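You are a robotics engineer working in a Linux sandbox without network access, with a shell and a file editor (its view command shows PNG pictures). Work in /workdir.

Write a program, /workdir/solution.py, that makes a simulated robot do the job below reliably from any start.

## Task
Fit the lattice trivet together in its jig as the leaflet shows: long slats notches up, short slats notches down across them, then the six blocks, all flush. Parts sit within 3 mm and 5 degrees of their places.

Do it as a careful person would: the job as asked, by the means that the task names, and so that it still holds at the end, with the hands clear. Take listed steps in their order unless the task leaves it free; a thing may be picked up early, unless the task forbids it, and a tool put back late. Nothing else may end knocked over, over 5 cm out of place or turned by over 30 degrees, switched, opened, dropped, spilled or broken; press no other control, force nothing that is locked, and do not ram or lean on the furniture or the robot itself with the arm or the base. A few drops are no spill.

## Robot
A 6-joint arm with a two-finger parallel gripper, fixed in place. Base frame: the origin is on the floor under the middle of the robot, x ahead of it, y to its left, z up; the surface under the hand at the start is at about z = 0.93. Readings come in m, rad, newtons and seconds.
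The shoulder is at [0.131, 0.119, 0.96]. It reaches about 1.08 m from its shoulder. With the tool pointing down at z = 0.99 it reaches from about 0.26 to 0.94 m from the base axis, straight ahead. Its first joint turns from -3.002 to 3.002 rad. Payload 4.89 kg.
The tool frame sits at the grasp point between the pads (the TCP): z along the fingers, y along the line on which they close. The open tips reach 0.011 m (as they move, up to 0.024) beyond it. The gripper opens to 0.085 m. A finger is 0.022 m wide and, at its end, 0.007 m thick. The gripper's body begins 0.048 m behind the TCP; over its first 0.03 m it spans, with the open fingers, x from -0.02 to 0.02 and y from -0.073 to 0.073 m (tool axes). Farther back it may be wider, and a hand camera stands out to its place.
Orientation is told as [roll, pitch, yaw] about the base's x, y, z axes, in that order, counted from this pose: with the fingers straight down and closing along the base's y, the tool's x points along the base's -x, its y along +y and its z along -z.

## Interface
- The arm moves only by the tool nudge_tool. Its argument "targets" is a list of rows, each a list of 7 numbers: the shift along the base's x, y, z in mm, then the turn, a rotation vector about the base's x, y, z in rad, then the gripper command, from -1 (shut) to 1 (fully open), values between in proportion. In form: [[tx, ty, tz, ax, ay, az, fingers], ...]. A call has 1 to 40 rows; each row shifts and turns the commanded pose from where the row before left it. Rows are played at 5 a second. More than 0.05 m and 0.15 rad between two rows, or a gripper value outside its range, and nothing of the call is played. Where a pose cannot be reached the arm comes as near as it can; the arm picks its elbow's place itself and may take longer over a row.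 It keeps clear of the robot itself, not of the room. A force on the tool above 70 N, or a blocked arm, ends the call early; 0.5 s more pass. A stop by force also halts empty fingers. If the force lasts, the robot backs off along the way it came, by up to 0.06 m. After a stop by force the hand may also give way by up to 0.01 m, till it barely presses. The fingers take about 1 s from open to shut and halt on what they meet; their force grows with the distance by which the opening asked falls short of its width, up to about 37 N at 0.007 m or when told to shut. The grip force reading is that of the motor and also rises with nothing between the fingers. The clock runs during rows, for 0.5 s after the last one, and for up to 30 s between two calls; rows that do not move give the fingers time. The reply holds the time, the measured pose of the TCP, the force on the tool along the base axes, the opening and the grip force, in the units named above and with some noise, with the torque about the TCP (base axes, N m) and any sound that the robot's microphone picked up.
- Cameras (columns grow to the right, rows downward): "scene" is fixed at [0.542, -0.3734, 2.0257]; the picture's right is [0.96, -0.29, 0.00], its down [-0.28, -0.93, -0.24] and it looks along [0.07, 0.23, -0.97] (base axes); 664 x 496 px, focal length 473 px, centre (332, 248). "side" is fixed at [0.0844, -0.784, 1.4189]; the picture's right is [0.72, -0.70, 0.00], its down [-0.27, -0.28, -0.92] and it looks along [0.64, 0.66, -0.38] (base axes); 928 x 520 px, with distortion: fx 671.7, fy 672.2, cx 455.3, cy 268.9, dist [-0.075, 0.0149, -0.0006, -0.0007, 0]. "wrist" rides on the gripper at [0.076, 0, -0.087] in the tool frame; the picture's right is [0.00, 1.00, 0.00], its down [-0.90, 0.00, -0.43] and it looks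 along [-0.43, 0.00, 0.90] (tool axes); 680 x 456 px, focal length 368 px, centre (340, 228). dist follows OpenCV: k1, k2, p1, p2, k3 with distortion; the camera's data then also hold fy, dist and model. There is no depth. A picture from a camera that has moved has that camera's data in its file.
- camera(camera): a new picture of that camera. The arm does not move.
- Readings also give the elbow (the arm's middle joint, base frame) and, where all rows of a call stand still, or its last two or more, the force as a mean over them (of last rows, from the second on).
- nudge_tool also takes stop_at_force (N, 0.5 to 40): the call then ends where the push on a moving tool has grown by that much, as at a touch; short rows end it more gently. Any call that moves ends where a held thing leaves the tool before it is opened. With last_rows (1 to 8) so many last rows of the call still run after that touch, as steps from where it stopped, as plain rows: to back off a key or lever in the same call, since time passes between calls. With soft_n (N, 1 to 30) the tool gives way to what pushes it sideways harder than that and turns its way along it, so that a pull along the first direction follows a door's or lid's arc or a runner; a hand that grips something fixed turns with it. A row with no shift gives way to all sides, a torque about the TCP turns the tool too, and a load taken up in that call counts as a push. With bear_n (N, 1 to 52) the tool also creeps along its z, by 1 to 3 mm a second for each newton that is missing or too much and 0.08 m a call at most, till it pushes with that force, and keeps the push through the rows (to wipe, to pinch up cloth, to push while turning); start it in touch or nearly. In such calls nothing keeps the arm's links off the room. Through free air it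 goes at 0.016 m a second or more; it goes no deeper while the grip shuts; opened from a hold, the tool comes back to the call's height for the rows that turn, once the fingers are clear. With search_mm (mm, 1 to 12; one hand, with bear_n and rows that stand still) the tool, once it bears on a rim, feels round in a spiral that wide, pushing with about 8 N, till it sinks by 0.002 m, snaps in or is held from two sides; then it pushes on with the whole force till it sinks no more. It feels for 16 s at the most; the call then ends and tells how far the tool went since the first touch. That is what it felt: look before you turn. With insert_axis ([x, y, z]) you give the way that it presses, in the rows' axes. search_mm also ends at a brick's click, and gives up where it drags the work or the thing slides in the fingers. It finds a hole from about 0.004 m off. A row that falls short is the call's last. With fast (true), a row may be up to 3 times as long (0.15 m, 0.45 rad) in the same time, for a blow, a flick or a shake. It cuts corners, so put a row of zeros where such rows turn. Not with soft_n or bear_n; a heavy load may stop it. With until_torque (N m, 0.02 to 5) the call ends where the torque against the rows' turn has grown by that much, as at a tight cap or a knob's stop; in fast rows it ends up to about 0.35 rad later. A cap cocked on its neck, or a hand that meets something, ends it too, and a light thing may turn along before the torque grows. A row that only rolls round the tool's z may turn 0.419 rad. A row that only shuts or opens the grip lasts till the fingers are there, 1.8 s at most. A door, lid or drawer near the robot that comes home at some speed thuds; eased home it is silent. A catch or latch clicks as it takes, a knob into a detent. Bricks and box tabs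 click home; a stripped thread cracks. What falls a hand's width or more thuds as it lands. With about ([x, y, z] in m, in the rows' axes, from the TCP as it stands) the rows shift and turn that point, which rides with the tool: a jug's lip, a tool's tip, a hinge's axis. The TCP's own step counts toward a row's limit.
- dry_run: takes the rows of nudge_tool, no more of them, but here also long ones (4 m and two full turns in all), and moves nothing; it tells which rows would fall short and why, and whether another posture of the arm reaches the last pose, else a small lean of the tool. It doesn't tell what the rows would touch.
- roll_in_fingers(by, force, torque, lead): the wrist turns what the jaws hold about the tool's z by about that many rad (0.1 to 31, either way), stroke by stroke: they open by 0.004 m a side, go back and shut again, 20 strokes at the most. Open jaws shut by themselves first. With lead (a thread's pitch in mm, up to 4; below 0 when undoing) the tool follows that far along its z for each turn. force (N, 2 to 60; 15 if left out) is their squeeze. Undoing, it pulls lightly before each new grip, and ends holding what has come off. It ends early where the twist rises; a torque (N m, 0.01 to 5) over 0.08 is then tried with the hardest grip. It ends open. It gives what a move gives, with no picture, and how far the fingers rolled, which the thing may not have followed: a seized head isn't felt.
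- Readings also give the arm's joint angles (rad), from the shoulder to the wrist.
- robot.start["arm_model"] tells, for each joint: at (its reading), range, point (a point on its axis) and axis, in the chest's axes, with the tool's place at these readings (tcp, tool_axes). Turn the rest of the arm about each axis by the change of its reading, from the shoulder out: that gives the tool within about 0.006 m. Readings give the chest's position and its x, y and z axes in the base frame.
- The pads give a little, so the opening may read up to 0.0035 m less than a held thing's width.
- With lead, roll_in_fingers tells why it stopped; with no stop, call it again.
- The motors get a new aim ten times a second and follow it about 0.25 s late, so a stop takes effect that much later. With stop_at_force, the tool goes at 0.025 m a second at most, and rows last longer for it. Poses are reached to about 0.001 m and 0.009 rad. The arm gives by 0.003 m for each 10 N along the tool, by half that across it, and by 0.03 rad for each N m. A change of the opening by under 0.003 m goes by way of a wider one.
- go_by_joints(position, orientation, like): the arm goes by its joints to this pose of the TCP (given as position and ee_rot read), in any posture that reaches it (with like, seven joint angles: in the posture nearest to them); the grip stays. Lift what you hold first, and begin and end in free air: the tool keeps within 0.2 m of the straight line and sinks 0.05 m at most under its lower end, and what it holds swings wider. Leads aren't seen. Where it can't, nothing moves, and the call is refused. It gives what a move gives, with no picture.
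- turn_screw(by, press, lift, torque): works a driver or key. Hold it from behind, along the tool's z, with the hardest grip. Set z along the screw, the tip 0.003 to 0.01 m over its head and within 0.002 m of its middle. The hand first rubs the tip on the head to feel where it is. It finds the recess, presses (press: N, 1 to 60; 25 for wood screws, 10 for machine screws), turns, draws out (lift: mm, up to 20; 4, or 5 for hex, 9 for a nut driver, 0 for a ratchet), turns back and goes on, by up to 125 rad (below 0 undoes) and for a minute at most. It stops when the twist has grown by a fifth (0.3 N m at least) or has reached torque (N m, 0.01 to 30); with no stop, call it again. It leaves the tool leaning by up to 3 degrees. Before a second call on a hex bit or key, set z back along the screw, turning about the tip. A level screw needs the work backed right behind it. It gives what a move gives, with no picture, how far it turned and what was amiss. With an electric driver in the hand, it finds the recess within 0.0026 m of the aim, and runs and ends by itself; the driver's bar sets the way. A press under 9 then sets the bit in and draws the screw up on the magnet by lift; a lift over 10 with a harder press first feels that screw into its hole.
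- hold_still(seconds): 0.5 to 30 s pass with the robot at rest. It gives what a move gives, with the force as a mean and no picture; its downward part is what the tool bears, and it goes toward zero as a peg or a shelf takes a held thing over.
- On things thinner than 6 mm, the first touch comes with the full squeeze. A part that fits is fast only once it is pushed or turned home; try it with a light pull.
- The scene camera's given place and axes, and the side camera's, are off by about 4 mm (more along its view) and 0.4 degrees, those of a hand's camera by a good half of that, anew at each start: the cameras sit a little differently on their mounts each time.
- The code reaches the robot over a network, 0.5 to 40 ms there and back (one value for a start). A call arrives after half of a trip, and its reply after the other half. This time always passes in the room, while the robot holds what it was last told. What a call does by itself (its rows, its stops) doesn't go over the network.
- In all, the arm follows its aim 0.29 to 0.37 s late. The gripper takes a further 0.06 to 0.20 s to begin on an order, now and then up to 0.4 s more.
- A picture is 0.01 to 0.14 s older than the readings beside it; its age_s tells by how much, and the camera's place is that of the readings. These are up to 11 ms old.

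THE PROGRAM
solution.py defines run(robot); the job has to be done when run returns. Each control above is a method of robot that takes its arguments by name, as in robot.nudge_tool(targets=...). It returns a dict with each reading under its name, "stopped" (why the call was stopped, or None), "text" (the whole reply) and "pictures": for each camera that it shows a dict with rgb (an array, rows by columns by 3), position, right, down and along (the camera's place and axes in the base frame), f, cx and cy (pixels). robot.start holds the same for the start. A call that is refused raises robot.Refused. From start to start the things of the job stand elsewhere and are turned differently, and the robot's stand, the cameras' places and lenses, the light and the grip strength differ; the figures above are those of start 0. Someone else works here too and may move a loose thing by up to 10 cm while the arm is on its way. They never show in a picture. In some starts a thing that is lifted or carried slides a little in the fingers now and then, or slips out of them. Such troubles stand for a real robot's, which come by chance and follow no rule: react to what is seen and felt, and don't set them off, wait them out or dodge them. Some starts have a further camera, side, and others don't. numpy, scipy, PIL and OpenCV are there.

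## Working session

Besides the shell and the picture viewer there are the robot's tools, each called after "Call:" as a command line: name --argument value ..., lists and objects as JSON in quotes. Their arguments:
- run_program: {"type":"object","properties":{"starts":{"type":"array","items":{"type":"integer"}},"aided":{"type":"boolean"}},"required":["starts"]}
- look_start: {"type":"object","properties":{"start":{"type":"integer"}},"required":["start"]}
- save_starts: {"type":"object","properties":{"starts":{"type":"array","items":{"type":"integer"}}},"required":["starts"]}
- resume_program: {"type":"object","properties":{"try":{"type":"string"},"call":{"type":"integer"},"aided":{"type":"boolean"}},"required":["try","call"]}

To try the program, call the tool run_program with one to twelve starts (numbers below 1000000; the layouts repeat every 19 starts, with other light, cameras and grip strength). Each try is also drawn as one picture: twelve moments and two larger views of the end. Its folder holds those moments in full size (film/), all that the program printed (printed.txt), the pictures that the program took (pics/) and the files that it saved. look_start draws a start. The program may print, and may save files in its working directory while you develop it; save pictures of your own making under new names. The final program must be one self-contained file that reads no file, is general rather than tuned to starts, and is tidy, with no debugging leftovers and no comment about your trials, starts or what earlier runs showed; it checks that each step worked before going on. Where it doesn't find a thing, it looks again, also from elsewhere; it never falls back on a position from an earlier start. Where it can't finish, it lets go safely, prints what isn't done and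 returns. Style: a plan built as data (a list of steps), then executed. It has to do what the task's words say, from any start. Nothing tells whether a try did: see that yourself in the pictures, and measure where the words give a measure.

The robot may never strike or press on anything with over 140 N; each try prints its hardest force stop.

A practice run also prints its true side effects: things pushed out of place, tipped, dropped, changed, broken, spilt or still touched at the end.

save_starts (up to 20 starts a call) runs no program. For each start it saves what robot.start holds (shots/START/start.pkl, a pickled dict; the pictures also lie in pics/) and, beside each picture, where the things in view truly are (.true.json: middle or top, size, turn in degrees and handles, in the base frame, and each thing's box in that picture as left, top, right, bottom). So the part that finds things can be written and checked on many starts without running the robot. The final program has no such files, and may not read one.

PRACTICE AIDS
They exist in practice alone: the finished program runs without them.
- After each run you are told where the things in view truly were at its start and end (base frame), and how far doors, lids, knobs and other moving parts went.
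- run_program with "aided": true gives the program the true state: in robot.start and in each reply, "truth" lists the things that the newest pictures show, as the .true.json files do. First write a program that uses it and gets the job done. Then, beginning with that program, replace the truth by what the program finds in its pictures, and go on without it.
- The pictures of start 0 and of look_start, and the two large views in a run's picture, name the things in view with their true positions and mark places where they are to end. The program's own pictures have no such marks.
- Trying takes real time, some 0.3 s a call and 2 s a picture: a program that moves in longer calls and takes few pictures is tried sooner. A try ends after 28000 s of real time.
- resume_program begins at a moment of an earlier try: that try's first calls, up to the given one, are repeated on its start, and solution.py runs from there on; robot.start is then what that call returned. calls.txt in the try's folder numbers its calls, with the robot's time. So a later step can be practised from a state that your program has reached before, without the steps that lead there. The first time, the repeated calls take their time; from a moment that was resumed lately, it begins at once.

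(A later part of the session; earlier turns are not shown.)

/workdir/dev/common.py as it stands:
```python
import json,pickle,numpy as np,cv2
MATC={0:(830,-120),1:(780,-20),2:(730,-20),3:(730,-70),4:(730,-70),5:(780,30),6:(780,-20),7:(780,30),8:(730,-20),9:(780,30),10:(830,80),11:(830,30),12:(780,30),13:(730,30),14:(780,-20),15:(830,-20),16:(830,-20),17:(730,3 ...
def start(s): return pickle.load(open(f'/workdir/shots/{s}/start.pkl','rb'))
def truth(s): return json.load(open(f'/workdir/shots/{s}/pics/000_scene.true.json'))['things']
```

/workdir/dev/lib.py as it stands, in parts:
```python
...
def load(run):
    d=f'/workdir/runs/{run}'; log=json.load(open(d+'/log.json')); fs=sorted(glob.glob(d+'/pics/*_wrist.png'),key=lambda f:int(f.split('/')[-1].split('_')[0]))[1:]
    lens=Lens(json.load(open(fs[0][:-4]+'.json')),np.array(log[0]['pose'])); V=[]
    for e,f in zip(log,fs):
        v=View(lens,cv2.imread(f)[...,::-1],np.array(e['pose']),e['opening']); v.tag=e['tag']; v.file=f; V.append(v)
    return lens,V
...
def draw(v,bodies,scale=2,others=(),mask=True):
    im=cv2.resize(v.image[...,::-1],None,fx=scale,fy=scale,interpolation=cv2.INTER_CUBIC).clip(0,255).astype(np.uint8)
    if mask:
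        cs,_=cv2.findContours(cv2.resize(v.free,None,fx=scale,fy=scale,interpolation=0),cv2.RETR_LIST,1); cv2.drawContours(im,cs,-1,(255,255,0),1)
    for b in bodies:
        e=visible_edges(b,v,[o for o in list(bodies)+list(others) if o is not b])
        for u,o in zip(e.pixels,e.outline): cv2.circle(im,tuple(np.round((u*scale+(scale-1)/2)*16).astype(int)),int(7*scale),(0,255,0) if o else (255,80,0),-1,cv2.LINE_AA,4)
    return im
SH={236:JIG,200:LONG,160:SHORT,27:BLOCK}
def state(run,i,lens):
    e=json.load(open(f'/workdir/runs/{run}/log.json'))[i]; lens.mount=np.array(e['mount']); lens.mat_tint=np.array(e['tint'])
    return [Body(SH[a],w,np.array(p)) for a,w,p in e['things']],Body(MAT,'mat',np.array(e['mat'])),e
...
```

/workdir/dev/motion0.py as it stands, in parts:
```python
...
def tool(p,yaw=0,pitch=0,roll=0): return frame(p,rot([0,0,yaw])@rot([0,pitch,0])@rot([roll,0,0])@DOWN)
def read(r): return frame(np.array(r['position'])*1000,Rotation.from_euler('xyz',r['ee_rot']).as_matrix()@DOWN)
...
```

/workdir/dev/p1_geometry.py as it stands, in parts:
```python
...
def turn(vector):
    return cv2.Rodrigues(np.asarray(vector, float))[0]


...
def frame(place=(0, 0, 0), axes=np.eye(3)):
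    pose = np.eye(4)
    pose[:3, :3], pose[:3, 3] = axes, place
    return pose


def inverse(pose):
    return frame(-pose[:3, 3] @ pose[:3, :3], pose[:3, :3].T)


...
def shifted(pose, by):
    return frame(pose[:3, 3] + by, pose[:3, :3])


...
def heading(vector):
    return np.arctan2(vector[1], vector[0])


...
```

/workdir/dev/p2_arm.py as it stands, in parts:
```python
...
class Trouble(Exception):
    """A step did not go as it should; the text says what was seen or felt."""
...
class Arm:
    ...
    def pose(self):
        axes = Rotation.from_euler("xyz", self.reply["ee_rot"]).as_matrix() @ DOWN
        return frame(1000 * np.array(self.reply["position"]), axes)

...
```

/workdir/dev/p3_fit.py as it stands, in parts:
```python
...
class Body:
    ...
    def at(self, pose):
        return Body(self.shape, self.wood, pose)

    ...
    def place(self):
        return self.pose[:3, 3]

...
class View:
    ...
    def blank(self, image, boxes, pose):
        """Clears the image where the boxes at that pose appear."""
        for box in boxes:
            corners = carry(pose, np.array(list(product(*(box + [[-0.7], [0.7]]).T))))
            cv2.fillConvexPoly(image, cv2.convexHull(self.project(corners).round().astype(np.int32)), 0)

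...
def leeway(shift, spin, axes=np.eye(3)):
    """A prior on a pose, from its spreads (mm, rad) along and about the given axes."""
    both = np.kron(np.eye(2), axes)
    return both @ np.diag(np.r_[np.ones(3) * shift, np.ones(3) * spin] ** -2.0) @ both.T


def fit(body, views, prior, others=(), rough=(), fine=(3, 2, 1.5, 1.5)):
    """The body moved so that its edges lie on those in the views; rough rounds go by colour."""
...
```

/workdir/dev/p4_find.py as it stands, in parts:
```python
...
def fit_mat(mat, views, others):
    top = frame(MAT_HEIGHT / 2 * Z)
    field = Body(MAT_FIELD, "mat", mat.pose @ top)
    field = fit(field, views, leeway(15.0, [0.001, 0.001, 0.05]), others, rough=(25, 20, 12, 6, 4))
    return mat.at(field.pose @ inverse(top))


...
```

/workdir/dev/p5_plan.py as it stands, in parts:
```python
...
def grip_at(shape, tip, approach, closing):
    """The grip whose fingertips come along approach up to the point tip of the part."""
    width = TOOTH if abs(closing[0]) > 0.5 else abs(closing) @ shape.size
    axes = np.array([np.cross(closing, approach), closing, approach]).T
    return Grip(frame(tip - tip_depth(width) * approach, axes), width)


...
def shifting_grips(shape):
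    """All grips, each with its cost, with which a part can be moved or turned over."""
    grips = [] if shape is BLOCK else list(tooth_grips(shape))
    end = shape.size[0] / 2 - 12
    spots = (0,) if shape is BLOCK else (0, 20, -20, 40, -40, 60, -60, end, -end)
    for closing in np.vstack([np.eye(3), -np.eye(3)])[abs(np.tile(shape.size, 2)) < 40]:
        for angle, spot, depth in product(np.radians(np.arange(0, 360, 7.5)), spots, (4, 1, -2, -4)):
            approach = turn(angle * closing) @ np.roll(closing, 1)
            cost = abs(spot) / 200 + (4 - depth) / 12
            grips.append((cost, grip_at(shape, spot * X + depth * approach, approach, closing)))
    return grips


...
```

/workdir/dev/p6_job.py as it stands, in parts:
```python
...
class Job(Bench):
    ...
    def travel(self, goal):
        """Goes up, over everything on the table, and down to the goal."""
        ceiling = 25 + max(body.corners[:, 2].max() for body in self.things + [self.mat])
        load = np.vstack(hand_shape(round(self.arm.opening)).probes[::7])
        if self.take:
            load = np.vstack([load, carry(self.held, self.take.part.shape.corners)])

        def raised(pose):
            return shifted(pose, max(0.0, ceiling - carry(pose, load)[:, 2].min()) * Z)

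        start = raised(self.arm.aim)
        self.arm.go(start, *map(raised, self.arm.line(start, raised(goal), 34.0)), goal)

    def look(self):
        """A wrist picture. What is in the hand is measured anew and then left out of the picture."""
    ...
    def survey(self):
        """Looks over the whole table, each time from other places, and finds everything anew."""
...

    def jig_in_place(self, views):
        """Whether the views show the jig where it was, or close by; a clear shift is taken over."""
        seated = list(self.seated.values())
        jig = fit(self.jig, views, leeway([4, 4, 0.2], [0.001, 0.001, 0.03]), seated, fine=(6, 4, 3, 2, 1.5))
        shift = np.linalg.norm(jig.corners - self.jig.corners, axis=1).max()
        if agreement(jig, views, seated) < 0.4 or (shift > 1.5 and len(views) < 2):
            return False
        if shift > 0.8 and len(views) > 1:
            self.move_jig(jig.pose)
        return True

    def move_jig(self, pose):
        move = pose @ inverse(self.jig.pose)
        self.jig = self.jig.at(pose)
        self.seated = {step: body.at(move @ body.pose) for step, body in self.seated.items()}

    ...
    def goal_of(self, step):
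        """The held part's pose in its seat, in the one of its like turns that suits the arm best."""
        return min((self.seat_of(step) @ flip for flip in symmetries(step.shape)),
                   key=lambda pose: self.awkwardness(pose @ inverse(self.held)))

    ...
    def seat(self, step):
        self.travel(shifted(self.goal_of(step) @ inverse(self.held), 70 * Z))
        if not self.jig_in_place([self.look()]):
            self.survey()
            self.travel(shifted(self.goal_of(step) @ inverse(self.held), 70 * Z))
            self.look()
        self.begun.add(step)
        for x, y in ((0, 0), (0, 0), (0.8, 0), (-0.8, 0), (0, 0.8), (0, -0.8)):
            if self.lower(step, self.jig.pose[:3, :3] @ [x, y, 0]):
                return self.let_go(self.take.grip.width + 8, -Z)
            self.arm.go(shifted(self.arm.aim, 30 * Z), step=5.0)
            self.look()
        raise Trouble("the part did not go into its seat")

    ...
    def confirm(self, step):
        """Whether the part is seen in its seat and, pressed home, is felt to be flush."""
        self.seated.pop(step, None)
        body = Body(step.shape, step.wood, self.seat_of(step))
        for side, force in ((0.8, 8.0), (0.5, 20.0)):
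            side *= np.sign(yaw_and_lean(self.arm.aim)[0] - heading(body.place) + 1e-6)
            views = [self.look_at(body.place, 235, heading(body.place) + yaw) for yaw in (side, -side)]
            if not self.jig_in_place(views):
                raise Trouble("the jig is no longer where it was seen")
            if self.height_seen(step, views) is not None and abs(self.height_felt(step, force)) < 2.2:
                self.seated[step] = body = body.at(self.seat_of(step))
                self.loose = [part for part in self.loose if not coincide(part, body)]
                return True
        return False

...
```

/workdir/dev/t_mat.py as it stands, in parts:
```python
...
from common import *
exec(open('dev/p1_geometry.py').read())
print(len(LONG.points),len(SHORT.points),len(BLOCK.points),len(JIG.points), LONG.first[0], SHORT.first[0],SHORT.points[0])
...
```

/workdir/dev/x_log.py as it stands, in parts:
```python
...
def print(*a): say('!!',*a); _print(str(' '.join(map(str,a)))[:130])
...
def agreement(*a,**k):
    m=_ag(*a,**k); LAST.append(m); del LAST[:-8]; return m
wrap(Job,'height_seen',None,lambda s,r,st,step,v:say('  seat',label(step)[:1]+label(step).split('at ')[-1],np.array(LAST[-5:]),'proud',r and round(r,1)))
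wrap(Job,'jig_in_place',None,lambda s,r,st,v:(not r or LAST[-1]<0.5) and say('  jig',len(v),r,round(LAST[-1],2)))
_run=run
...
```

View /workdir/view/a.png

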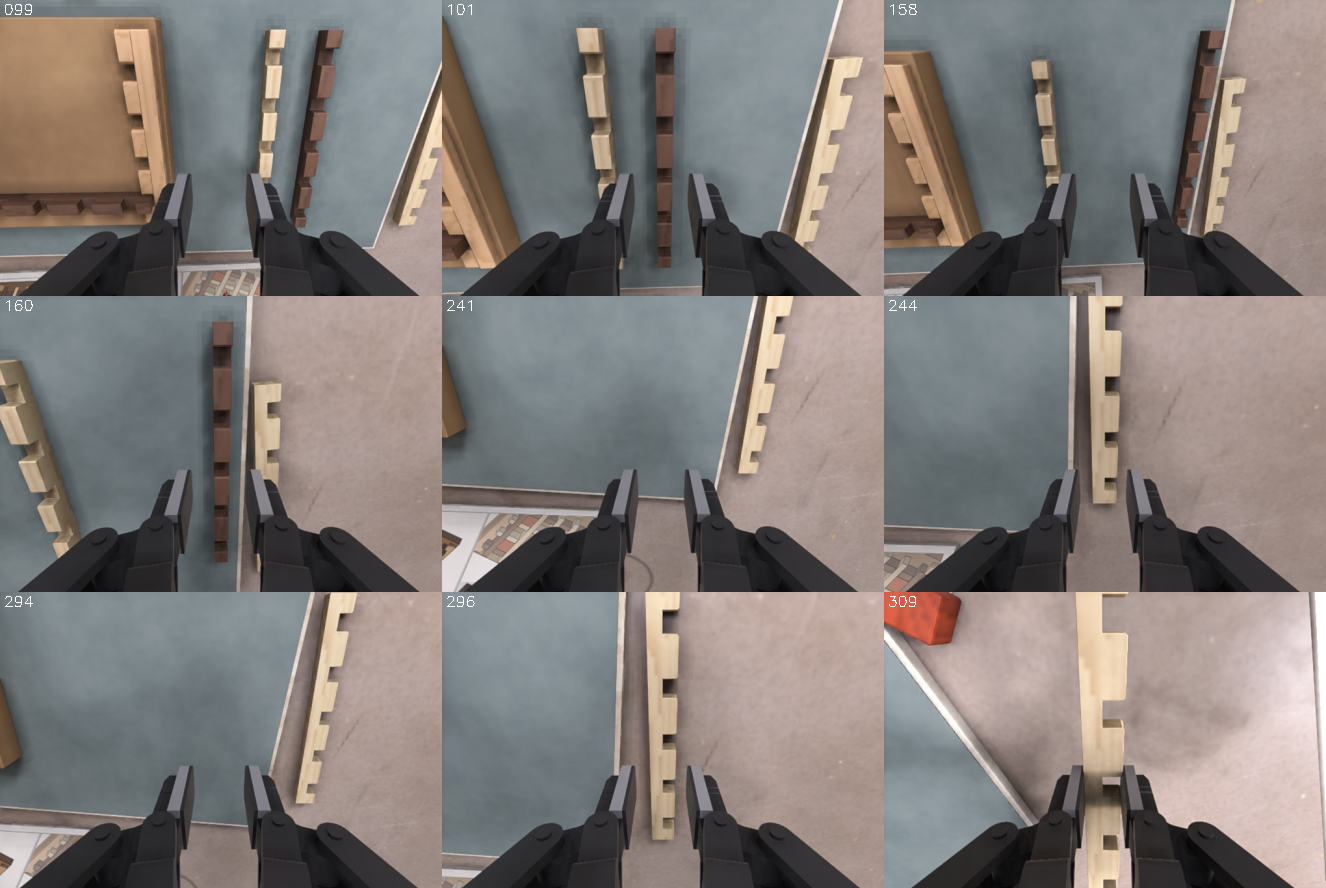

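```bash
cd /workdir && for s in 18 2 14; do echo "#### $s"; grep -B5 -A2 "set down" runs/010_start$s/dev.txt | grep "take\|held\|set down\|seen\|touch 2.5\|!!" | cut -c1-110; done; grep -B6 -A6 RETRY runs/010_start2/dev.txt | cut -c1-150
```

```text
#### 18
 seen 160w [ 869.7 -403.   935.5] up [-0.  1. -0.] moved [-0.   0.   0.5]
 take [ 870 -388  962] yaw -90 lean [-45   0] w 27.0 33.0 grip [  0.  27. -15.]
  held 85 0.81 [-0.39  0.2   0.35  0.46] 27.1
  touch 2.5 [ 587 -248  963] yaw -46 lean [-33 -32] [-0.2, 0.0, 1.0] stopped in row 15: the force on the tool 
 set down 160w [ 599.6 -260.1  938.4] up [-0.  1. -0.] [ 566 -227  992] yaw -46 lean [-33 -32]
 seen 160w [ 598.  -259.6  935.3] up [-0.  1. -0.] moved [-1.6  0.5 -3. ]
 take [ 653 -205  958] yaw 45 lean [-26  27] w 20.0 38.0 grip [77. 22.  0.]
  held 88 0.87 [0.08 0.02 0.55 0.44] 19.9
 set down 160w [ 599.6 -260.1 1012.4] up [1. 0. 0.] [ 572 -213 1113] yaw -60 lean [-46 -27]
 seen 160w [ 601.  -259.3 1009.3] up [ 1.  0. -0.] moved [ 1.4  0.8 -3.1]
 take [ 585 -268 1028] yaw 29 lean [ 22 -40] w 12.0 30.0 grip [19.  0. 19.]
  held 91 0.86 [-1.86  0.1   0.81  2.06] 12.1
  touch 2.5 [ 614 -270  961] yaw -30 lean [22 37] [0.5, -0.3, -0.1] stopped in row 14: the force on the tool c
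 set down 160w [ 599.6 -260.1  942.4] up [0. 0. 1.] [ 639 -284  992] yaw -30 lean [22 37]
 seen 160w [ 598.6 -260.3  940.1] up [-0. -0.  1.] moved [-0.9 -0.2 -2.2]
 seen 160m [ 987.4 -284.1  950.4] up [-0.  0.  1.] moved [ 0.  -0.2  0.3]
 take [ 945 -277  970] yaw -10 lean [-2 -9] w 12.0 30.0 grip [43.  0. 20.]
  held 109 0.75 [-0.54  0.14  1.56 -0.45] 12.0
 set down 160m [ 629.6 -170.1  942.4] up [0. 0. 1.] [ 604 -127 1004] yaw -60 lean [-8 -4]
 seen 160m [ 628.  -167.8  939.4] up [0. 0. 1.] moved [-1.6  2.3 -3. ]
#### 2
 seen 160m [ 756.6 -446.1  935.1] up [ 0. -1.  0.] moved [0.2 0.1 0. ]
 take [ 740 -435  955] yaw -33 lean [0 0] w 20.0 38.0 grip [ 20. -20.   0.]
  held 128 0.85 [ 0.2  -0.09 -0.23 -0.42] 20.0
  touch 2.5 [ 643 -248  965] yaw -33 lean [0 0] [0.1, -0.8, -0.3] stopped in row 13: the force on the tool cha
 set down 160m [ 659.5 -259.8  946.7] up [ 0. -1.  0.] [ 643 -248 1007] yaw -33 lean [0 0]
!! maple short slat at (0, 0): the part is no longer where it was seen
 seen 160m [ 714.5 -321.1  946.2] up [ 0. -1. -0.] moved [ 0.3 -0.4 -0.3]
 take [ 650 -279  969] yaw -33 lean [-20 -32] w 20.0 38.0 grip [ 77. -22.   0.]
  held 151 0.85 [-0.55  0.11  0.73  0.01] 20.2
  touch 2.5 [ 655 -238 1097] yaw 105 lean [-51 -14] [0.5, -0.2, 0.5] stopped in row 12: the force on the tool 
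 set down 160m [ 659.5 -259.8 1020.7] up [1. 0. 0.] [ 646 -206 1122] yaw 105 lean [-51 -14]
 seen 160m [ 660.2 -259.  1020.5] up [1. 0. 0.] moved [ 0.6  0.8 -0.2]
 take [ 678 -254 1035] yaw 15 lean [-14  51] w 12.0 30.0 grip [14.  0. 19.]
  held 154 0.75 [-0.4  -0.08  0.85 -0.07] 11.8
  touch 2.5 [ 646 -252  969] yaw -30 lean [-19 -33] [-0.3, -0.5, -0.2] stopped in row 11: the force on the too
 set down 160m [ 659.5 -259.8  950.7] up [0. 0. 1.] [ 624 -239 1002] yaw -30 lean [-19 -33]
 seen 160m [ 658.  -258.7  950.4] up [-0.  0.  1.] moved [-1.6  1.1 -0.3]
#### 14
 seen 200m [806.7 381.6 935.6] up [-0. -1.  0.] moved [ 0.2  0.3 -0.4]
 take [807 382 956] yaw 6 lean [0 0] w 20.0 28.0 grip [ -0. -20.   0.]
  held 75 0.6 [-0.14  0.08  0.03 -0.43] 19.8
 set down 200m [529.8 279.8 938. ] up [-0. -1.  0.] [530 283 997] yaw 67 lean [-1  0]
 seen 200m [529.9 278.6 935.7] up [ 0. -1.  0.] moved [ 0.1 -1.2 -2.3]
 take [489 231 960] yaw -23 lean [-18 -41] w 27.0 33.0 grip [-60. -24.  18.]
  held 78 0.7 [-0.18  0.07  0.23  0.14] 27.2
 set down 200m [529.8 279.8 942. ] up [0. 0. 1.] [583 223 985] yaw 1 lean [ 0 45]
 seen 200m [529.2 278.5 940.2] up [-0. -0.  1.] moved [-0.6 -1.3 -1.7]
 seen 27p [ 708.4 -402.5  945.4] up [0.26 0.34 0.91] moved [ 0.2 -0.7 -0.7]
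 take [ 708 -409  964] yaw -47 lean [19 -2] w 27.0 45.0 grip [ 0.  3. 20.]
  held 126 0.56 [-0.08  0.01  0.13  0.15] 27.2
  touch 2.5 [ 558 -258  960] yaw -45 lean [-6 -5] [-0.3, 1.0, 1.6] stopped in row 13: the force on the tool ch
 set down 27p [ 559.8 -260.2  942. ] up [0. 0. 1.] [ 554 -254 1002] yaw -45 lean [-6 -5]
 seen 27p [ 559.4 -260.8  939.4] up [-0.  0.  1.] moved [-0.4 -0.6 -2.6]
== walnut long slat at (0, -60) t 56 pic 18
 seen 200w [739.8 145.1 950.4] up [0. 0. 1.] moved [-0.2 -0.1  0.2]
 take [720 145 972] yaw 0 lean [0 0] w 12.0 30.0 grip [-20.   0.  21.]
  held 20 0.78 [ 0.57 -0.09 -0.7  -0.68] 12.1
  feel 4.0 STOP [-0.06 -0.53  9.99  0.04] -> [-1.57 -0.26  5.7   0.18  0.12  0.15] [0.6, 0.1, 0.5] [-0.01, 0.01, 0.02]
  feel 8.0 STOP [-1.57 -0.26  5.7   0.15] -> [-1.24 -0.06  5.59  0.01 -0.17  0.1 ] [1.1, -0.9, 0.1] [-0.01, -0.06, 0.01]
  RETRY
  held 21 0.83 [-0.35 -0.01  1.35  1.83] 12.1
  feel 4.0 STOP [-0.08 -0.29  9.86  0.08] -> [-1.15  0.59  5.76 -0.11  0.12 -0.09] [0.8, -0.4, -0.5] [-0.03, 0.01, -0.05]
  feel 8.0 ok [-1.15  0.59  5.76 -0.09] -> [ 0.11  0.09  2.2   0.12 -0.57  0.03]
  seat w(0, -60) [0.66 0.66 0.67 0.67 0.4 ] proud -0.2
  touch 8.0 [ 702 -108 1009] yaw 2 lean [0 0] [-0.8, 0.2, 0.7] stopped in row 12: the force on the tool changed by as much 
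  touch 8.0 [ 823 -104 1009] yaw 2 lean [0 0] [0.2, 0.0, 0.8] stopped in row 12: the force on the tool changed by as much 
--
 seen 160w [ 718.  -343.2  950.1] up [0. 0. 1.] moved [-0.   0.   0.2]
 take [ 718 -343  974] yaw -19 lean [0 0] w 12.0 30.0 grip [ 0.  0. 24.]
  held 41 0.81 [0.15 0.07 2.48 0.02] 11.9
  feel 4.0 ok [-0.24  0.02 22.46 -0.2 ] -> [ 0.05 -0.29 12.96  0.01 -0.08 -0.2 ]
  feel 4.0 STOP [-0.41  0.77 12.66  0.09] -> [-0.57  0.32  8.66  0.01  0.21  0.09] [0.2, 0.8, 0.3] [0.05, 0.01, -0.02]
  feel 8.0 STOP [-0.57  0.32  8.66  0.09] -> [-0.57  0.24  8.46 -0.16  0.21  0.09] [0.7, 1.1, 0.5] [0.01, 0.01, -0.01]
  RETRY
  held 42 0.8 [-0.21 -0.06  2.14 -1.43] 11.9
  feel 4.0 ok [ 0.35 -0.02 23.3   0.15] -> [ 0.38  0.78 10.5   0.23  0.15  0.15]
  feel 4.0 STOP [-0.35  0.01 11.9   0.15] -> [-0.56 -0.19  6.7   0.23  0.15  0.15] [-0.5, 0.1, 0.3] [-0.03, 0.02, -0.01]
  feel 8.0 ok [-0.56 -0.19  6.7   0.15] -> [-0.35  0.01  1.5   0.23  0.15  0.15]
  seat w(-80, 0) [0.67 0.68 0.66 0.67 0.72] proud None
  seat w(-80, 0) [0.36 0.6  0.61 0.61 0.59] proud 0.8
```

```bash
cd /workdir && cat > /tmp/t.py <<'EOF'
exec(open('/workdir/dev/lib.py').read())
rng=np.random.default_rng(0)
for run in ('010_start2','010_start18','010_start14'):
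    lens,V=load(run); log=json.load(open(f'/workdir/runs/{run}/log.json')); out=[]; bad=[]; one=[]; bad1=[]
    for i,e in enumerate(log):
        pair='confirm' in e['tag'] and i+1<len(log) and 'confirm' in log[i+1]['tag'] and 'confirm' not in log[i-1]['tag']
        single=e['tag'].startswith('seat')
        if not(pair or single): continue
        B,mat,_=state(run,i,lens); jig=B[0]; S=[b for b in B[1:] if abs(b.place[2]-975)<2]
        vs=V[i:i+1+pair]
        if single and e['held']:
            a,w,p=e['held']; vs[0].blank(vs[0].free,SH[a].boxes,vs[0].tool@np.array(p))
        def test(j,S):
            j=fit(j,vs,leeway([4,4,.2],[.001,.001,.03]),S,fine=(6,4,3,2,1.5)); return agreement(j,vs,S),np.linalg.norm(j.corners-jig.corners,axis=1).max()
        (out if pair else one).append(test(jig,S)[0])
        for k in range(2):
            d=rng.normal(size=2); d=d/np.linalg.norm(d)*rng.uniform(6,45); mv=frame([*d,0])
            m,sh=test(jig.at(mv@jig.pose),[s.at(mv@s.pose) for s in S])
            if sh>2: (bad if pair else bad1).append(m)
    print(run); print(' pair',np.array(out)); print(' false',np.sort(bad)[-6:]); print(' one',np.array(one)); print(' false',np.sort(bad1)[-6:])
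EOF
python3 /tmp/t.py; python3 - <<'EOF'
exec(open('/workdir/dev/lib.py').read())
run='010_start2'; lens,V=load(run); B,mat,e=state(run,70,lens)
cv2.imwrite('view/a.png',np.hstack([cv2.resize(draw(V[i],[B[0]],2,others=B[1:]),None,fx=.55,fy=.55,interpolation=cv2.INTER_AREA) for i in (70,71)]))
EOF
```

```text
010_start2
 pair [0.7  0.7  0.6  0.6  0.75 0.37 0.38 0.37 0.41 0.75 0.74 0.6  0.79 0.79 0.66 0.69 0.74 0.65 0.83]
 false [0.2  0.2  0.23 0.23 0.26 0.27]
 one [0.79 0.79 0.82 0.78 0.77 0.78 0.76 0.79 0.67 0.64 0.72 0.74 0.75 0.76 0.85 0.8  0.9 ]
 false [0.21 0.26 0.26 0.31 0.42 0.61]
010_start18
 pair [0.57 0.55 0.4  0.54 0.55 0.71 0.62 0.73 0.77 0.4  0.72 0.71 0.75 0.77 0.59 0.72 0.66]
 false [0.17 0.2  0.2  0.23 0.33 0.35]
 one [0.77 0.88 0.77 0.84 0.79 0.73 0.72 0.64 0.68 0.42 0.33 0.4  0.68 0.78 0.7  0.58 0.75]
 false [0.19 0.21 0.25 0.29 0.32 0.41]
010_start14
 pair [0.55 0.54 0.61 0.6  0.68 0.66 0.72 0.71 0.56 0.65 0.73 0.71 0.71 0.6  0.42]
 false [0.16 0.17 0.17 0.23 0.25 0.37]
 one [0.75 0.8  0.78 0.81 0.81 0.69 0.69 0.57 0.71 0.53 0.62 0.65 0.64 0.74 0.68]
 false [0.21 0.21 0.21 0.25 0.26 0.28]
```

View /workdir/view/a.png

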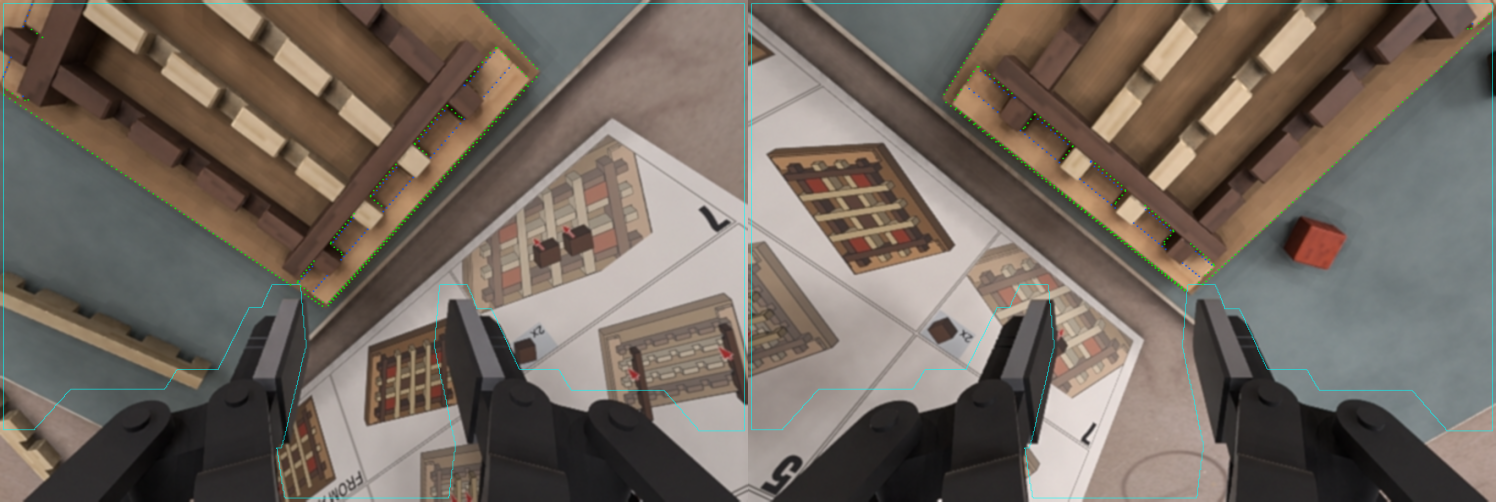

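```bash
cd /workdir && cat > dev/ed.py <<'EOF'
p1,p2,p3,p4,p5,p6=[f'/workdir/dev/{x}.py' for x in ('p1_geometry','p2_arm','p3_fit','p4_find','p5_plan','p6_job')]
xl='/workdir/dev/x_log.py'
def sub(f,a,b,n=1):
    s=open(f).read(); assert s.count(a)>=1,(f,a); open(f,'w').write(s.replace(a,b) if n==0 else s.replace(a,b,n))
def between(f,a,b,new):
    s=open(f).read(); i=s.index(a); j=s.index(b,i); open(f,'w').write(s[:i]+new+s[j:])
EOF
python3 - <<'EOF'
exec(open('/workdir/dev/ed.py').read())
between(p6,'    def jig_in_place(','    def move_jig(','''    def jig_in_place(self, views, covers=()):
        """Whether the views show the jig where it was. A small shift that they show well is taken over."""
        others = [*self.seated.values(), *covers]
        jig = fit(self.jig, views, leeway([4, 4, 0.2], [0.001, 0.001, 0.03]), others, fine=(6, 4, 3, 2, 1.5))
        shift = np.linalg.norm(jig.corners - self.jig.corners, axis=1).max()
        mark = agreement(jig, views, others)
        if shift > 0.8 and mark > 0.5 and len(views) > 1:
            self.move_jig(jig.pose)
            return True
        return shift < 2.0 and mark > 0.25

''')
sub(p6,"if not self.jig_in_place(views):\n                raise","if not self.jig_in_place(views, [body]):\n                raise")
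sub(p6,'''            self.survey()
            self.travel(shifted(self.goal_of(step) @ inverse(self.held), 70 * Z))
            self.look()
''','''            raise Trouble("the jig is no longer where it was seen")
''')
sub(p6,'''        if self.take:
            wanted[self.take.part.shape, self.take.part.wood] -= 1
''','')
sub(p4,"    return mat.at(field.pose @ inverse(top))","    return mat.at(frame(field.place - top[:3, 3], turn(heading(field.pose[:3, 0]) * Z)))")
sub(p5,'''        for angle, spot, depth in product(np.radians(np.arange(0, 360, 7.5)), spots, (4, 1, -2, -4)):
            approach = turn(angle * closing) @ np.roll(closing, 1)
            cost = abs(spot) / 200 + (4 - depth) / 12
            grips.append((cost, grip_at(shape, spot * X + depth * approach, approach, closing)))
''','''        for angle, spot, depth in product(np.radians(np.arange(0, 360, 7.5)), spots, (4, 1, -0.5, -4, -8)):
            approach = turn(angle * closing) @ np.roll(closing, 1)
            if depth + (shape.size / 2 / (abs(approach) + 1e-9)).min().clip(max=14) >= 5.4:
                cost = abs(spot) / 200 + (4 - depth) / 12
                grips.append((cost, grip_at(shape, spot * X + depth * approach, approach, closing)))
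''')
sub(xl,"lambda s,r,st,v:(not r or LAST[-1]<0.5)","lambda s,r,st,v,*a:(not r or LAST[-1]<0.4)")
EOF
rm /tmp/world*.pkl; (python3 dev/t_plan.py 18 2 0 > /tmp/a.txt 2>&1 & python3 dev/t_plan.py 11 14 1 > /tmp/b.txt 2>&1; wait); cat /tmp/a.txt /tmp/b.txt | grep -v tight | cut -c1-130
```

```text
== 18 15 11.5
160w [ 869.1 -402.2  936.5] up [-0.  1. -0.] hd -0.7
    take [ 869 -386  963] yaw -91 lean [-44   0] w 27.0 33.0 [  0.  27. -15.] -> up [-0.  1. -0.] [ 588 -278  963] yaw -46 lean [-
    take [ 599 -289  956] yaw 44 lean [0 0] w 20.0 38.0 [-0. 20.  0.] -> up [-0.  1. -0.] [ 599 -289  956] yaw -46 lean [0 0] 0.2
    take [ 599 -289  956] yaw -46 lean [0 0] w 20.0 38.0 [-0. 20.  0.] -> up [-0.  1. -0.] [ 599 -289  956] yaw -46 lean [0 0] 0.2
    take [ 599 -289  956] yaw -46 lean [0 0] w 20.0 38.0 [-0. 20.  0.] -> up [-0.  1. -0.] [ 599 -289  956] yaw -46 lean [0 0] 0.2
    take [ 599 -289  956] yaw -46 lean [0 0] w 20.0 38.0 [-0. 20.  0.] -> up [-0.  1. -0.] [ 599 -289  956] yaw -46 lean [0 0] 0.2
160m [ 986.8 -284.2  951.1] up [0. 0. 1.] hd 170.2
    take [ 944 -276  971] yaw -10 lean [-1 -9] w 12.0 30.0 [43.  0. 20.] -> up [0. 0. 1.] [558 149 960] yaw 15 lean [ 1 -7] 0.3
== 2 15 11.6
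160m [ 756.8 -446.1  935. ] up [-0. -1. -0.] hd 146.9
    take [ 756 -446  958] yaw -33 lean [0 0] w 20.0 38.0 [  0. -23.   0.] -> up [-0. -1. -0.] [ 599 -260  969] yaw -93 lean [0 0] 
    take [ 599 -260  969] yaw -93 lean [0 0] w 20.0 38.0 [  0. -23.   0.] -> up [-0. -1. -0.] [ 599 -260  969] yaw -93 lean [0 0] 
    take [ 599 -260  969] yaw -93 lean [0 0] w 20.0 38.0 [  0. -23.   0.] -> up [-0. -1. -0.] [ 599 -260  969] yaw -93 lean [0 0] 
    take [ 599 -260  969] yaw -93 lean [0 0] w 20.0 38.0 [  0. -23.   0.] -> up [-0. -1. -0.] [ 599 -260  969] yaw -93 lean [0 0] 
    take [ 599 -260  969] yaw -93 lean [0 0] w 20.0 38.0 [  0. -23.   0.] -> up [-0. -1. -0.] [ 599 -260  969] yaw -93 lean [0 0] 
== 0 15 12.3
160m [ 838.8 -549.5  939.6] up [-0.   -0.05  1.  ] hd 40.0
    take [ 819 -559  959] yaw 40 lean [-7 -9] w 12.0 24.0 [-20.   0.  20.] -> up [ 0. -0.  1.] [ 536 -404  959] yaw -50 lean [0 0]
27p [ 906.  -399.4  949.8] up [-0. -0.  1.] hd 98.2
    take [ 900 -400  968] yaw 8 lean [  2 -14] w 27.0 45.0 [ 0.  5. 19.] -> up [0. 0. 1.] [ 544 -117  958] yaw -30 lean [ -7 -12] 
27p [632.9 -54.8 943.3] up [0. 1. 0.] hd 86.4
    take [615 -53 960] yaw -4 lean [ -2 -44] w 27.0 33.0 [  0.  17. -17.] -> up [ 0.  0. -1.] [565  55 956] yaw -15 lean [11 43] 0
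== 11 15 11.9
160w [ 640.2 -233.   934.4] up [ 0. -1.  0.] hd 91.6
    take [ 658 -232  958] yaw 2 lean [-1 44] w 27.0 33.0 [  0. -24. -18.] -> up [ 0. -1.  0.] [ 627 -209  959] yaw 2 lean [-1 44] 
    take [ 609 -210  955] yaw -88 lean [0 0] w 20.0 38.0 [  0. -20.   0.] -> up [ 0. -1.  0.] [ 609 -210  955] yaw -88 lean [0 0] 
    take [ 609 -210  955] yaw -88 lean [0 0] w 20.0 38.0 [  0. -20.   0.] -> up [ 0. -1.  0.] [ 609 -210  955] yaw -88 lean [0 0] 
    take [ 609 -210  955] yaw -88 lean [0 0] w 20.0 38.0 [  0. -20.   0.] -> up [ 0. -1.  0.] [ 609 -210  955] yaw -88 lean [0 0] 
    take [ 609 -210  955] yaw -88 lean [0 0] w 20.0 38.0 [  0. -20.   0.] -> up [ 0. -1.  0.] [ 609 -210  955] yaw -88 lean [0 0] 
27w [637.4 262.6 942.3] up [0. 1. 0.] hd 66.0
    take [621 269 959] yaw -24 lean [-18 -41] w 27.0 39.0 [  0.  17. -17.] -> up [ 0.  0. -1.] [566 329 956] yaw -0 lean [ 0 44] 0
== 14 15 12.4
200m [808.2 370.3 935.2] up [ 0. -1. -0.] hd 4.1
    take [848 373 959] yaw 4 lean [0 0] w 20.0 26.0 [ 40. -25.   0.] -> up [ 0. -1. -0.] [546 315 960] yaw 64 lean [0 0] 0.9
    take [486 233 959] yaw -26 lean [-19 -40] w 27.0 33.0 [-60. -24.  18.] -> up [0. 0. 1.] [553 219 957] yaw -0 lean [ 0 45] 0.1
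27p [ 707.9 -402.2  945.5] up [ 0.35 -0.29  0.89] hd 136.5
    take [ 704 -407  964] yaw -49 lean [15 -8] w 27.0 39.0 [ 5.  0. 19.] -> up [0. 0. 1.] [ 555 -256  958] yaw -45 lean [-10 -10] 
== 1 15 12.9
27p [588.9 108.5 942.6] up [0. 1. 0.] hd 82.7
    take [566 111 965] yaw -7 lean [ -5 -44] w 27.0 33.0 [  0.  23. -23.] -> up [ 0.  0. -1.] [581 279 962] yaw -0 lean [ 0 44] 0.
```

Call:
run_program --starts '[1,3,5,10,11,13]'

```text
start 1: the program ran to its end; ended at 1355 s after 739 calls; force stops 0; side effects: none; picture: runs/011_start1/film.png
truly, at the start (base frame, m): trivet jig middle [0.809, -0.014, 0.957], turned 9.0 degrees; long walnut slat middle [0.76, 0.143, 0.951], turned -10.0 degrees; long maple slat middle [0.79, 0.19, 0.951], turned 0.0 degrees; long maple slat middle [0.85, 0.326, 0.951], turned -143.0 degrees; long walnut slat middle [0.79, 0.235, 0.951], turned 0.0 degrees; short walnut slat middle [0.803, -0.187, 0.951], turned 160.0 degrees; short maple slat middle [0.574, -0.197, 0.94], turned 83.0 degrees; short maple slat middle [0.76, -0.247, 0.951], turned -3.0 degrees; short maple slat middle [0.838, -0.355, 0.951], turned 178.0 degrees; short walnut slat middle [0.843, -0.439, 0.94], turned 19.0 degrees; padauk inlay block middle [0.589, 0.108, 0.943], turned 176.0 degrees; padauk inlay block middle [0.599, 0.152, 0.947], turned 132.0 degrees; padauk inlay block middle [0.707, -0.354, 0.951], turned -69.0 degrees; padauk inlay block middle [0.641, -0.385, 0.951], turned 175.0 degrees; walnut inlay block middle [0.635, -0.068, 0.951], turned -34.0 degrees; walnut inlay block middle [0.593, -0.009, 0.945], turned -119.0 degrees
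truly, at the end (base frame, m): trivet jig middle [0.809, -0.014, 0.957], turned 9.0 degrees; long walnut slat middle [0.818, -0.074, 0.975], turned 9.0 degrees; long maple slat middle [0.811, -0.034, 0.975], turned 9.0 degrees; long maple slat middle [0.805, 0.005, 0.975], turned -171.0 degrees; long walnut slat middle [0.799, 0.045, 0.975], turned 9.0 degrees; short walnut slat middle [0.729, -0.027, 0.975], turned 99.0 degrees; short maple slat middle [0.808, -0.015, 0.975], turned 99.0 degrees; short maple slat middle [0.769, -0.021, 0.975], turned -81.0 degrees; short maple slat middle [0.848, -0.008, 0.975], turned 99.0 degrees; short walnut slat middle [0.888, -0.002, 0.975], turned -81.0 degrees; padauk inlay block middle [0.862, 0.035, 0.975], turned 8.0 degrees; padauk inlay block middle [0.874, -0.045, 0.975], turned 99.0 degrees; padauk inlay block middle [0.755, -0.064, 0.975], turned 9.0 degrees; padauk inlay block middle [0.743, 0.016, 0.975], turned -171.0 degrees; walnut inlay block middle [0.789, -0.018, 0.975], turned 9.0 degrees; walnut inlay block middle [0.828, -0.011, 0.975], turned -81.0 degrees
maple short slat at (40, 0): the fingers closed to 0 mm instead of 12 mm
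The trivet is complete.

start 3: the program ran to its end; ended at 1167 s after 609 calls; force stops 0; side effects: none; picture: runs/011_start3/film.png
truly, at the start (base frame, m): trivet jig middle [0.574, -0.071, 0.957], turned -8.0 degrees; long walnut slat middle [0.74, 0.095, 0.951], turned 0.0 degrees; long maple slat middle [0.74, 0.14, 0.951], turned 0.0 degrees; long maple slat middle [0.649, 0.249, 0.951], turned -177.0 degrees; long walnut slat middle [0.729, 0.192, 0.951], turned 13.0 degrees; short walnut slat middle [0.573, -0.284, 0.951], turned 12.0 degrees; short maple slat middle [0.545, -0.399, 0.949], turned 10.0 degrees; short maple slat middle [0.75, -0.32, 0.951], turned 0.0 degrees; short maple slat middle [0.827, -0.376, 0.951], turned -172.0 degrees; short walnut slat middle [0.799, -0.163, 0.951], turned -11.0 degrees; padauk inlay block middle [0.588, 0.135, 0.951], turned -117.0 degrees; padauk inlay block middle [0.517, 0.196, 0.94], turned 112.0 degrees; padauk inlay block middle [0.721, -0.232, 0.951], turned -61.0 degrees; padauk inlay block middle [0.74, -0.47, 0.94], turned -22.0 degrees; walnut inlay block middle [0.527, 0.132, 0.94], turned -85.0 degrees; walnut inlay block middle [0.742, -0.079, 0.951], turned 110.0 degrees
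truly, at the end (base frame, m): trivet jig middle [0.574, -0.071, 0.957], turned -8.0 degrees; long walnut slat middle [0.583, -0.012, 0.975], turned -8.0 degrees; long maple slat middle [0.578, -0.051, 0.975], turned -8.0 degrees; long maple slat middle [0.572, -0.091, 0.975], turned 172.0 degrees; long walnut slat middle [0.566, -0.131, 0.975], turned -8.0 degrees; short walnut slat middle [0.495, -0.06, 0.975], turned -98.0 degrees; short maple slat middle [0.545, -0.399, 0.948], turned 10.0 degrees; short maple slat middle [0.75, -0.32, 0.951], turned 0.0 degrees; short maple slat middle [0.827, -0.376, 0.951], turned -172.0 degrees; short walnut slat middle [0.654, -0.082, 0.975], turned -98.0 degrees; padauk inlay block middle [0.588, 0.135, 0.951], turned -117.0 degrees; padauk inlay block middle [0.517, 0.196, 0.94], turned 112.0 degrees; padauk inlay block middle [0.721, -0.232, 0.951], turned -61.0 degrees; padauk inlay block middle [0.74, -0.47, 0.94], turned -22.0 degrees; walnut inlay block middle [0.527, 0.132, 0.94], turned -85.0 degrees; walnut inlay block middle [0.742, -0.079, 0.951], turned 110.0 degrees
walnut short slat at (80, 0): the part is not flush in its seat
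walnut short slat at (80, 0): the part was not found
walnut short slat at (80, 0): the part was not found
walnut short slat at (80, 0): the part was not found
walnut short slat at (80, 0): the part was not found
walnut short slat at (80, 0): the part was not found
walnut short slat at (80, 0): the part was not found
walnut short slat at (80, 0): the part was not found
Not done: walnut short slat at (80, 0); maple short slat at (-40, 0); maple short slat at (40, 0); maple short slat at (0, 0); pad

start 5: the program ran to its end; ended at 1436 s after 767 calls; force stops 0; side effects: none; picture: runs/011_start5/film.png
truly, at the start (base frame, m): trivet jig middle [0.702, 0.045, 0.957], turned 3.0 degrees; long walnut slat middle [0.79, 0.195, 0.951], turned 0.0 degrees; long maple slat middle [0.79, 0.24, 0.951], turned 0.0 degrees; long maple slat middle [0.709, 0.424, 0.948], turned -28.0 degrees; long walnut slat middle [0.79, 0.285, 0.951], turned 0.0 degrees; short walnut slat middle [0.8, -0.175, 0.951], turned 0.0 degrees; short maple slat middle [0.863, -0.268, 0.951], turned -178.0 degrees; short maple slat middle [0.8, -0.22, 0.951], turned 0.0 degrees; short maple slat middle [0.789, -0.375, 0.94], turned -178.0 degrees; short walnut slat middle [0.645, -0.226, 0.951], turned -66.0 degrees; padauk inlay block middle [0.872, 0.096, 0.951], turned 5.0 degrees; padauk inlay block middle [0.657, 0.206, 0.951], turned 16.0 degrees; padauk inlay block middle [0.574, -0.183, 0.94], turned -159.0 degrees; padauk inlay block middle [0.658, -0.089, 0.951], turned 110.0 degrees; walnut inlay block middle [0.592, 0.206, 0.94], turned -107.0 degrees; walnut inlay block middle [0.898, -0.03, 0.951], turned 135.0 degrees
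truly, at the end (base frame, m): trivet jig middle [0.702, 0.045, 0.957], turned 3.0 degrees; long walnut slat middle [0.705, -0.015, 0.975], turned 3.0 degrees; long maple slat middle [0.703, 0.025, 0.975], turned 4.0 degrees; long maple slat middle [0.701, 0.065, 0.975], turned 4.0 degrees; long walnut slat middle [0.698, 0.105, 0.975], turned 4.0 degrees; short walnut slat middle [0.622, 0.04, 0.975], turned -87.0 degrees; short maple slat middle [0.742, 0.048, 0.975], turned 94.0 degrees; short maple slat middle [0.662, 0.043, 0.975], turned -86.0 degrees; short maple slat middle [0.702, 0.045, 0.975], turned 93.0 degrees; short walnut slat middle [0.782, 0.05, 0.975], turned -87.0 degrees; padauk inlay block middle [0.872, 0.096, 0.951], turned 5.0 degrees; padauk inlay block middle [0.657, 0.206, 0.951], turned 16.0 degrees; padauk inlay block middle [0.574, -0.183, 0.94], turned -159.0 degrees; padauk inlay block middle [0.658, -0.089, 0.951], turned 110.0 degrees; walnut inlay block middle [0.592, 0.206, 0.94], turned -107.0 degrees; walnut inlay block middle [0.898, -0.03, 0.951], turned 135.0 degrees
maple short slat at (-40, 0): the part is not flush in its seat
maple short slat at (0, 0): the part is not flush in its seat
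maple short slat at (0, 0): the part is no longer where it was seen
maple short slat at (0, 0): the part was not found
maple short slat at (0, 0): the part was not found
maple short slat at (0, 0): the part is no longer where it was seen
maple short slat at (0, 0): the part was not found
maple short slat at (0, 0): the part was not found
maple short slat at (0, 0): the part is no longer where it was seen
Not done: maple short slat at (0, 0); padauk block at (-60, -40); padauk block at (-60, 40); padauk block at (60, -40); padauk blo

start 10: the program ran to its end; ended at 1280 s after 654 calls; force stops 0; side effects: none; picture: runs/011_start10/film.png
truly, at the start (base frame, m): trivet jig middle [0.83, 0.08, 0.957], turned -90.0 degrees; long walnut slat middle [0.84, 0.245, 0.951], turned 0.0 degrees; long maple slat middle [0.793, 0.28, 0.951], turned 174.0 degrees; long maple slat middle [0.843, 0.469, 0.948], turned 154.0 degrees; long walnut slat middle [0.892, 0.324, 0.951], turned 175.0 degrees; short walnut slat middle [0.929, -0.226, 0.951], turned 162.0 degrees; short maple slat middle [0.608, 0.057, 0.94], turned -71.0 degrees; short maple slat middle [0.909, -0.136, 0.951], turned -14.0 degrees; short maple slat middle [0.899, -0.341, 0.94], turned 155.0 degrees; short walnut slat middle [0.759, -0.259, 0.951], turned 12.0 degrees; padauk inlay block middle [0.648, 0.341, 0.945], turned 81.0 degrees; padauk inlay block middle [0.614, 0.291, 0.94], turned -132.0 degrees; padauk inlay block middle [0.635, 0.243, 0.943], turned -25.0 degrees; padauk inlay block middle [0.699, -0.006, 0.951], turned 145.0 degrees; walnut inlay block middle [0.686, 0.105, 0.951], turned 175.0 degrees; walnut inlay block middle [0.602, -0.132, 0.94],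 turned 149.0 degrees
truly, at the end (base frame, m): trivet jig middle [0.83, 0.08, 0.957], turned -90.0 degrees; long walnut slat middle [0.77, 0.08, 0.975], turned -90.0 degrees; long maple slat middle [0.85, 0.08, 0.975], turned 90.0 degrees; long maple slat middle [0.81, 0.08, 0.975], turned 90.0 degrees; long walnut slat middle [0.89, 0.08, 0.975], turned 90.0 degrees; short walnut slat middle [0.83, 0.0, 0.975], turned -180.0 degrees; short maple slat middle [0.83, 0.08, 0.975], turned 0.0 degrees; short maple slat middle [0.83, 0.04, 0.975], turned 0.0 degrees; short maple slat middle [0.83, 0.12, 0.975], turned -180.0 degrees; short walnut slat middle [0.83, 0.16, 0.975], turned 0.0 degrees; padauk inlay block middle [0.87, 0.14, 0.975], turned 90.0 degrees; padauk inlay block middle [0.79, 0.02, 0.975], turned 180.0 degrees; padauk inlay block middle [0.79, 0.14, 0.975], turned 0.0 degrees; padauk inlay block middle [0.87, 0.02, 0.975], turned 180.0 degrees; walnut inlay block middle [0.83, 0.06, 0.975], turned 180.0 degrees; walnut inlay block middle [0.83, 0.1, 0.975], turned -179.0 degrees
The trivet is complete.

start 11: the program ran to its end; ended at 1403 s after 736 calls; force stops 0; side effects: none; picture: runs/011_start11/film.png
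truly, at the start (base frame, m): trivet jig middle [0.901, 0.037, 0.957], turned -87.0 degrees; long walnut slat middle [0.84, 0.195, 0.951], turned 0.0 degrees; long maple slat middle [0.84, 0.24, 0.951], turned 0.0 degrees; long maple slat middle [0.837, 0.356, 0.951], turned 21.0 degrees; long walnut slat middle [0.84, 0.285, 0.951], turned 0.0 degrees; short walnut slat middle [0.64, -0.233, 0.936], turned 92.0 degrees; short maple slat middle [0.85, -0.13, 0.951], turned 0.0 degrees; short maple slat middle [0.85, -0.22, 0.951], turned 0.0 degrees; short maple slat middle [0.869, -0.396, 0.946], turned -111.0 degrees; short walnut slat middle [0.775, -0.275, 0.951], turned 9.0 degrees; padauk inlay block middle [0.707, 0.253, 0.951], turned 106.0 degrees; padauk inlay block middle [0.611, 0.214, 0.94], turned -143.0 degrees; padauk inlay block middle [0.628, 0.077, 0.94], turned 165.0 degrees; padauk inlay block middle [0.626, -0.077, 0.94], turned -133.0 degrees; walnut inlay block middle [0.637, 0.262, 0.943], turned 66.0 degrees; walnut inlay block middle [0.614, 0.001, 0.94], turned -94.0 degrees
truly, at the end (base frame, m): trivet jig middle [0.901, 0.037, 0.957], turned -87.0 degrees; long walnut slat middle [0.961, 0.04, 0.975], turned -87.0 degrees; long maple slat middle [0.881, 0.036, 0.975], turned -87.0 degrees; long maple slat middle [0.921, 0.038, 0.975], turned -87.0 degrees; long walnut slat middle [0.841, 0.035, 0.975], turned -87.0 degrees; short walnut slat middle [0.897, 0.117, 0.975], turned -177.0 degrees; short maple slat middle [0.903, -0.003, 0.975], turned 3.0 degrees; short maple slat middle [0.899, 0.077, 0.975], turned 3.0 degrees; short maple slat middle [0.901, 0.037, 0.975], turned 3.0 degrees; short walnut slat middle [0.904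, -0.043, 0.975], turned 3.0 degrees; padauk inlay block middle [0.944, -0.021, 0.975], turned 94.0 degrees; padauk inlay block middle [0.858, 0.095, 0.975], turned -177.0 degrees; padauk inlay block middle [0.863, -0.025, 0.975], turned -177.0 degrees; padauk inlay block middle [0.938, 0.099, 0.975], turned -88.0 degrees; walnut inlay block middle [0.9, 0.057, 0.975], turned 93.0 degrees; walnut inlay block middle [0.902, 0.017, 0.975], turned -88.0 degrees
The trivet is complete.

start 13: the program ran to its end; ended at 1348 s after 704 calls; force stops 0; side effects: none; picture: runs/011_start13/film.png
truly, at the start (base frame, m): trivet jig middle [0.754, 0.029, 0.957], turned -17.0 degrees; long walnut slat middle [0.74, 0.195, 0.951], turned 0.0 degrees; long maple slat middle [0.74, 0.24, 0.951], turned 0.0 degrees; long maple slat middle [0.786, 0.386, 0.951], turned -25.0 degrees; long walnut slat middle [0.771, 0.285, 0.951], turned -1.0 degrees; short walnut slat middle [0.543, 0.06, 0.947], turned 104.0 degrees; short maple slat middle [0.75, -0.13, 0.951], turned 0.0 degrees; short maple slat middle [0.802, -0.38, 0.94], turned 165.0 degrees; short maple slat middle [0.75, -0.31, 0.951], turned 0.0 degrees; short walnut slat middle [0.75, -0.265, 0.951], turned 0.0 degrees; padauk inlay block middle [0.61, 0.263, 0.951], turned -178.0 degrees; padauk inlay block middle [0.541, 0.185, 0.94], turned 91.0 degrees; padauk inlay block middle [0.744, -0.197, 0.951], turned 77.0 degrees; padauk inlay block middle [0.547, -0.22, 0.946], turned 41.0 degrees; walnut inlay block middle [0.563, 0.25, 0.951], turned 127.0 degrees; walnut inlay block middle [0.521, -0.099, 0.94], turned 17.0 degrees
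truly, at the end (base frame, m): trivet jig middle [0.754, 0.029, 0.957], turned -17.0 degrees; long walnut slat middle [0.772, 0.087, 0.975], turned -17.0 degrees; long maple slat middle [0.76, 0.048, 0.975], turned -17.0 degrees; long maple slat middle [0.748, 0.01, 0.975], turned -17.0 degrees; long walnut slat middle [0.736, -0.028, 0.975], turned -17.0 degrees; short walnut slat middle [0.677, 0.053, 0.975], turned -108.0 degrees; short maple slat middle [0.715, 0.041, 0.975], turned 73.0 degrees; short maple slat middle [0.792, 0.017, 0.975], turned -107.0 degrees; short maple slat middle [0.754, 0.029, 0.975], turned 73.0 degrees; short walnut slat middle [0.83, 0.005, 0.975], turned 73.0 degrees; padauk inlay block middle [0.799, -0.027, 0.975], turned 163.0 degrees; padauk inlay block middle [0.823, 0.05, 0.975], turned 73.0 degrees; padauk inlay block middle [0.708, 0.085, 0.975], turned 73.0 degrees; padauk inlay block middle [0.684, 0.009, 0.975], turned 73.0 degrees; walnut inlay block middle [0.773, 0.023, 0.975], turned 73.0 degrees; walnut inlay block middle [0.734, 0.035, 0.975], turned 73.0 degrees
walnut short slat at (80, 0): the arm was stopped on its way: stopped in row 7: the held thing left the tool; the commanded pose i
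The trivet is complete.
```

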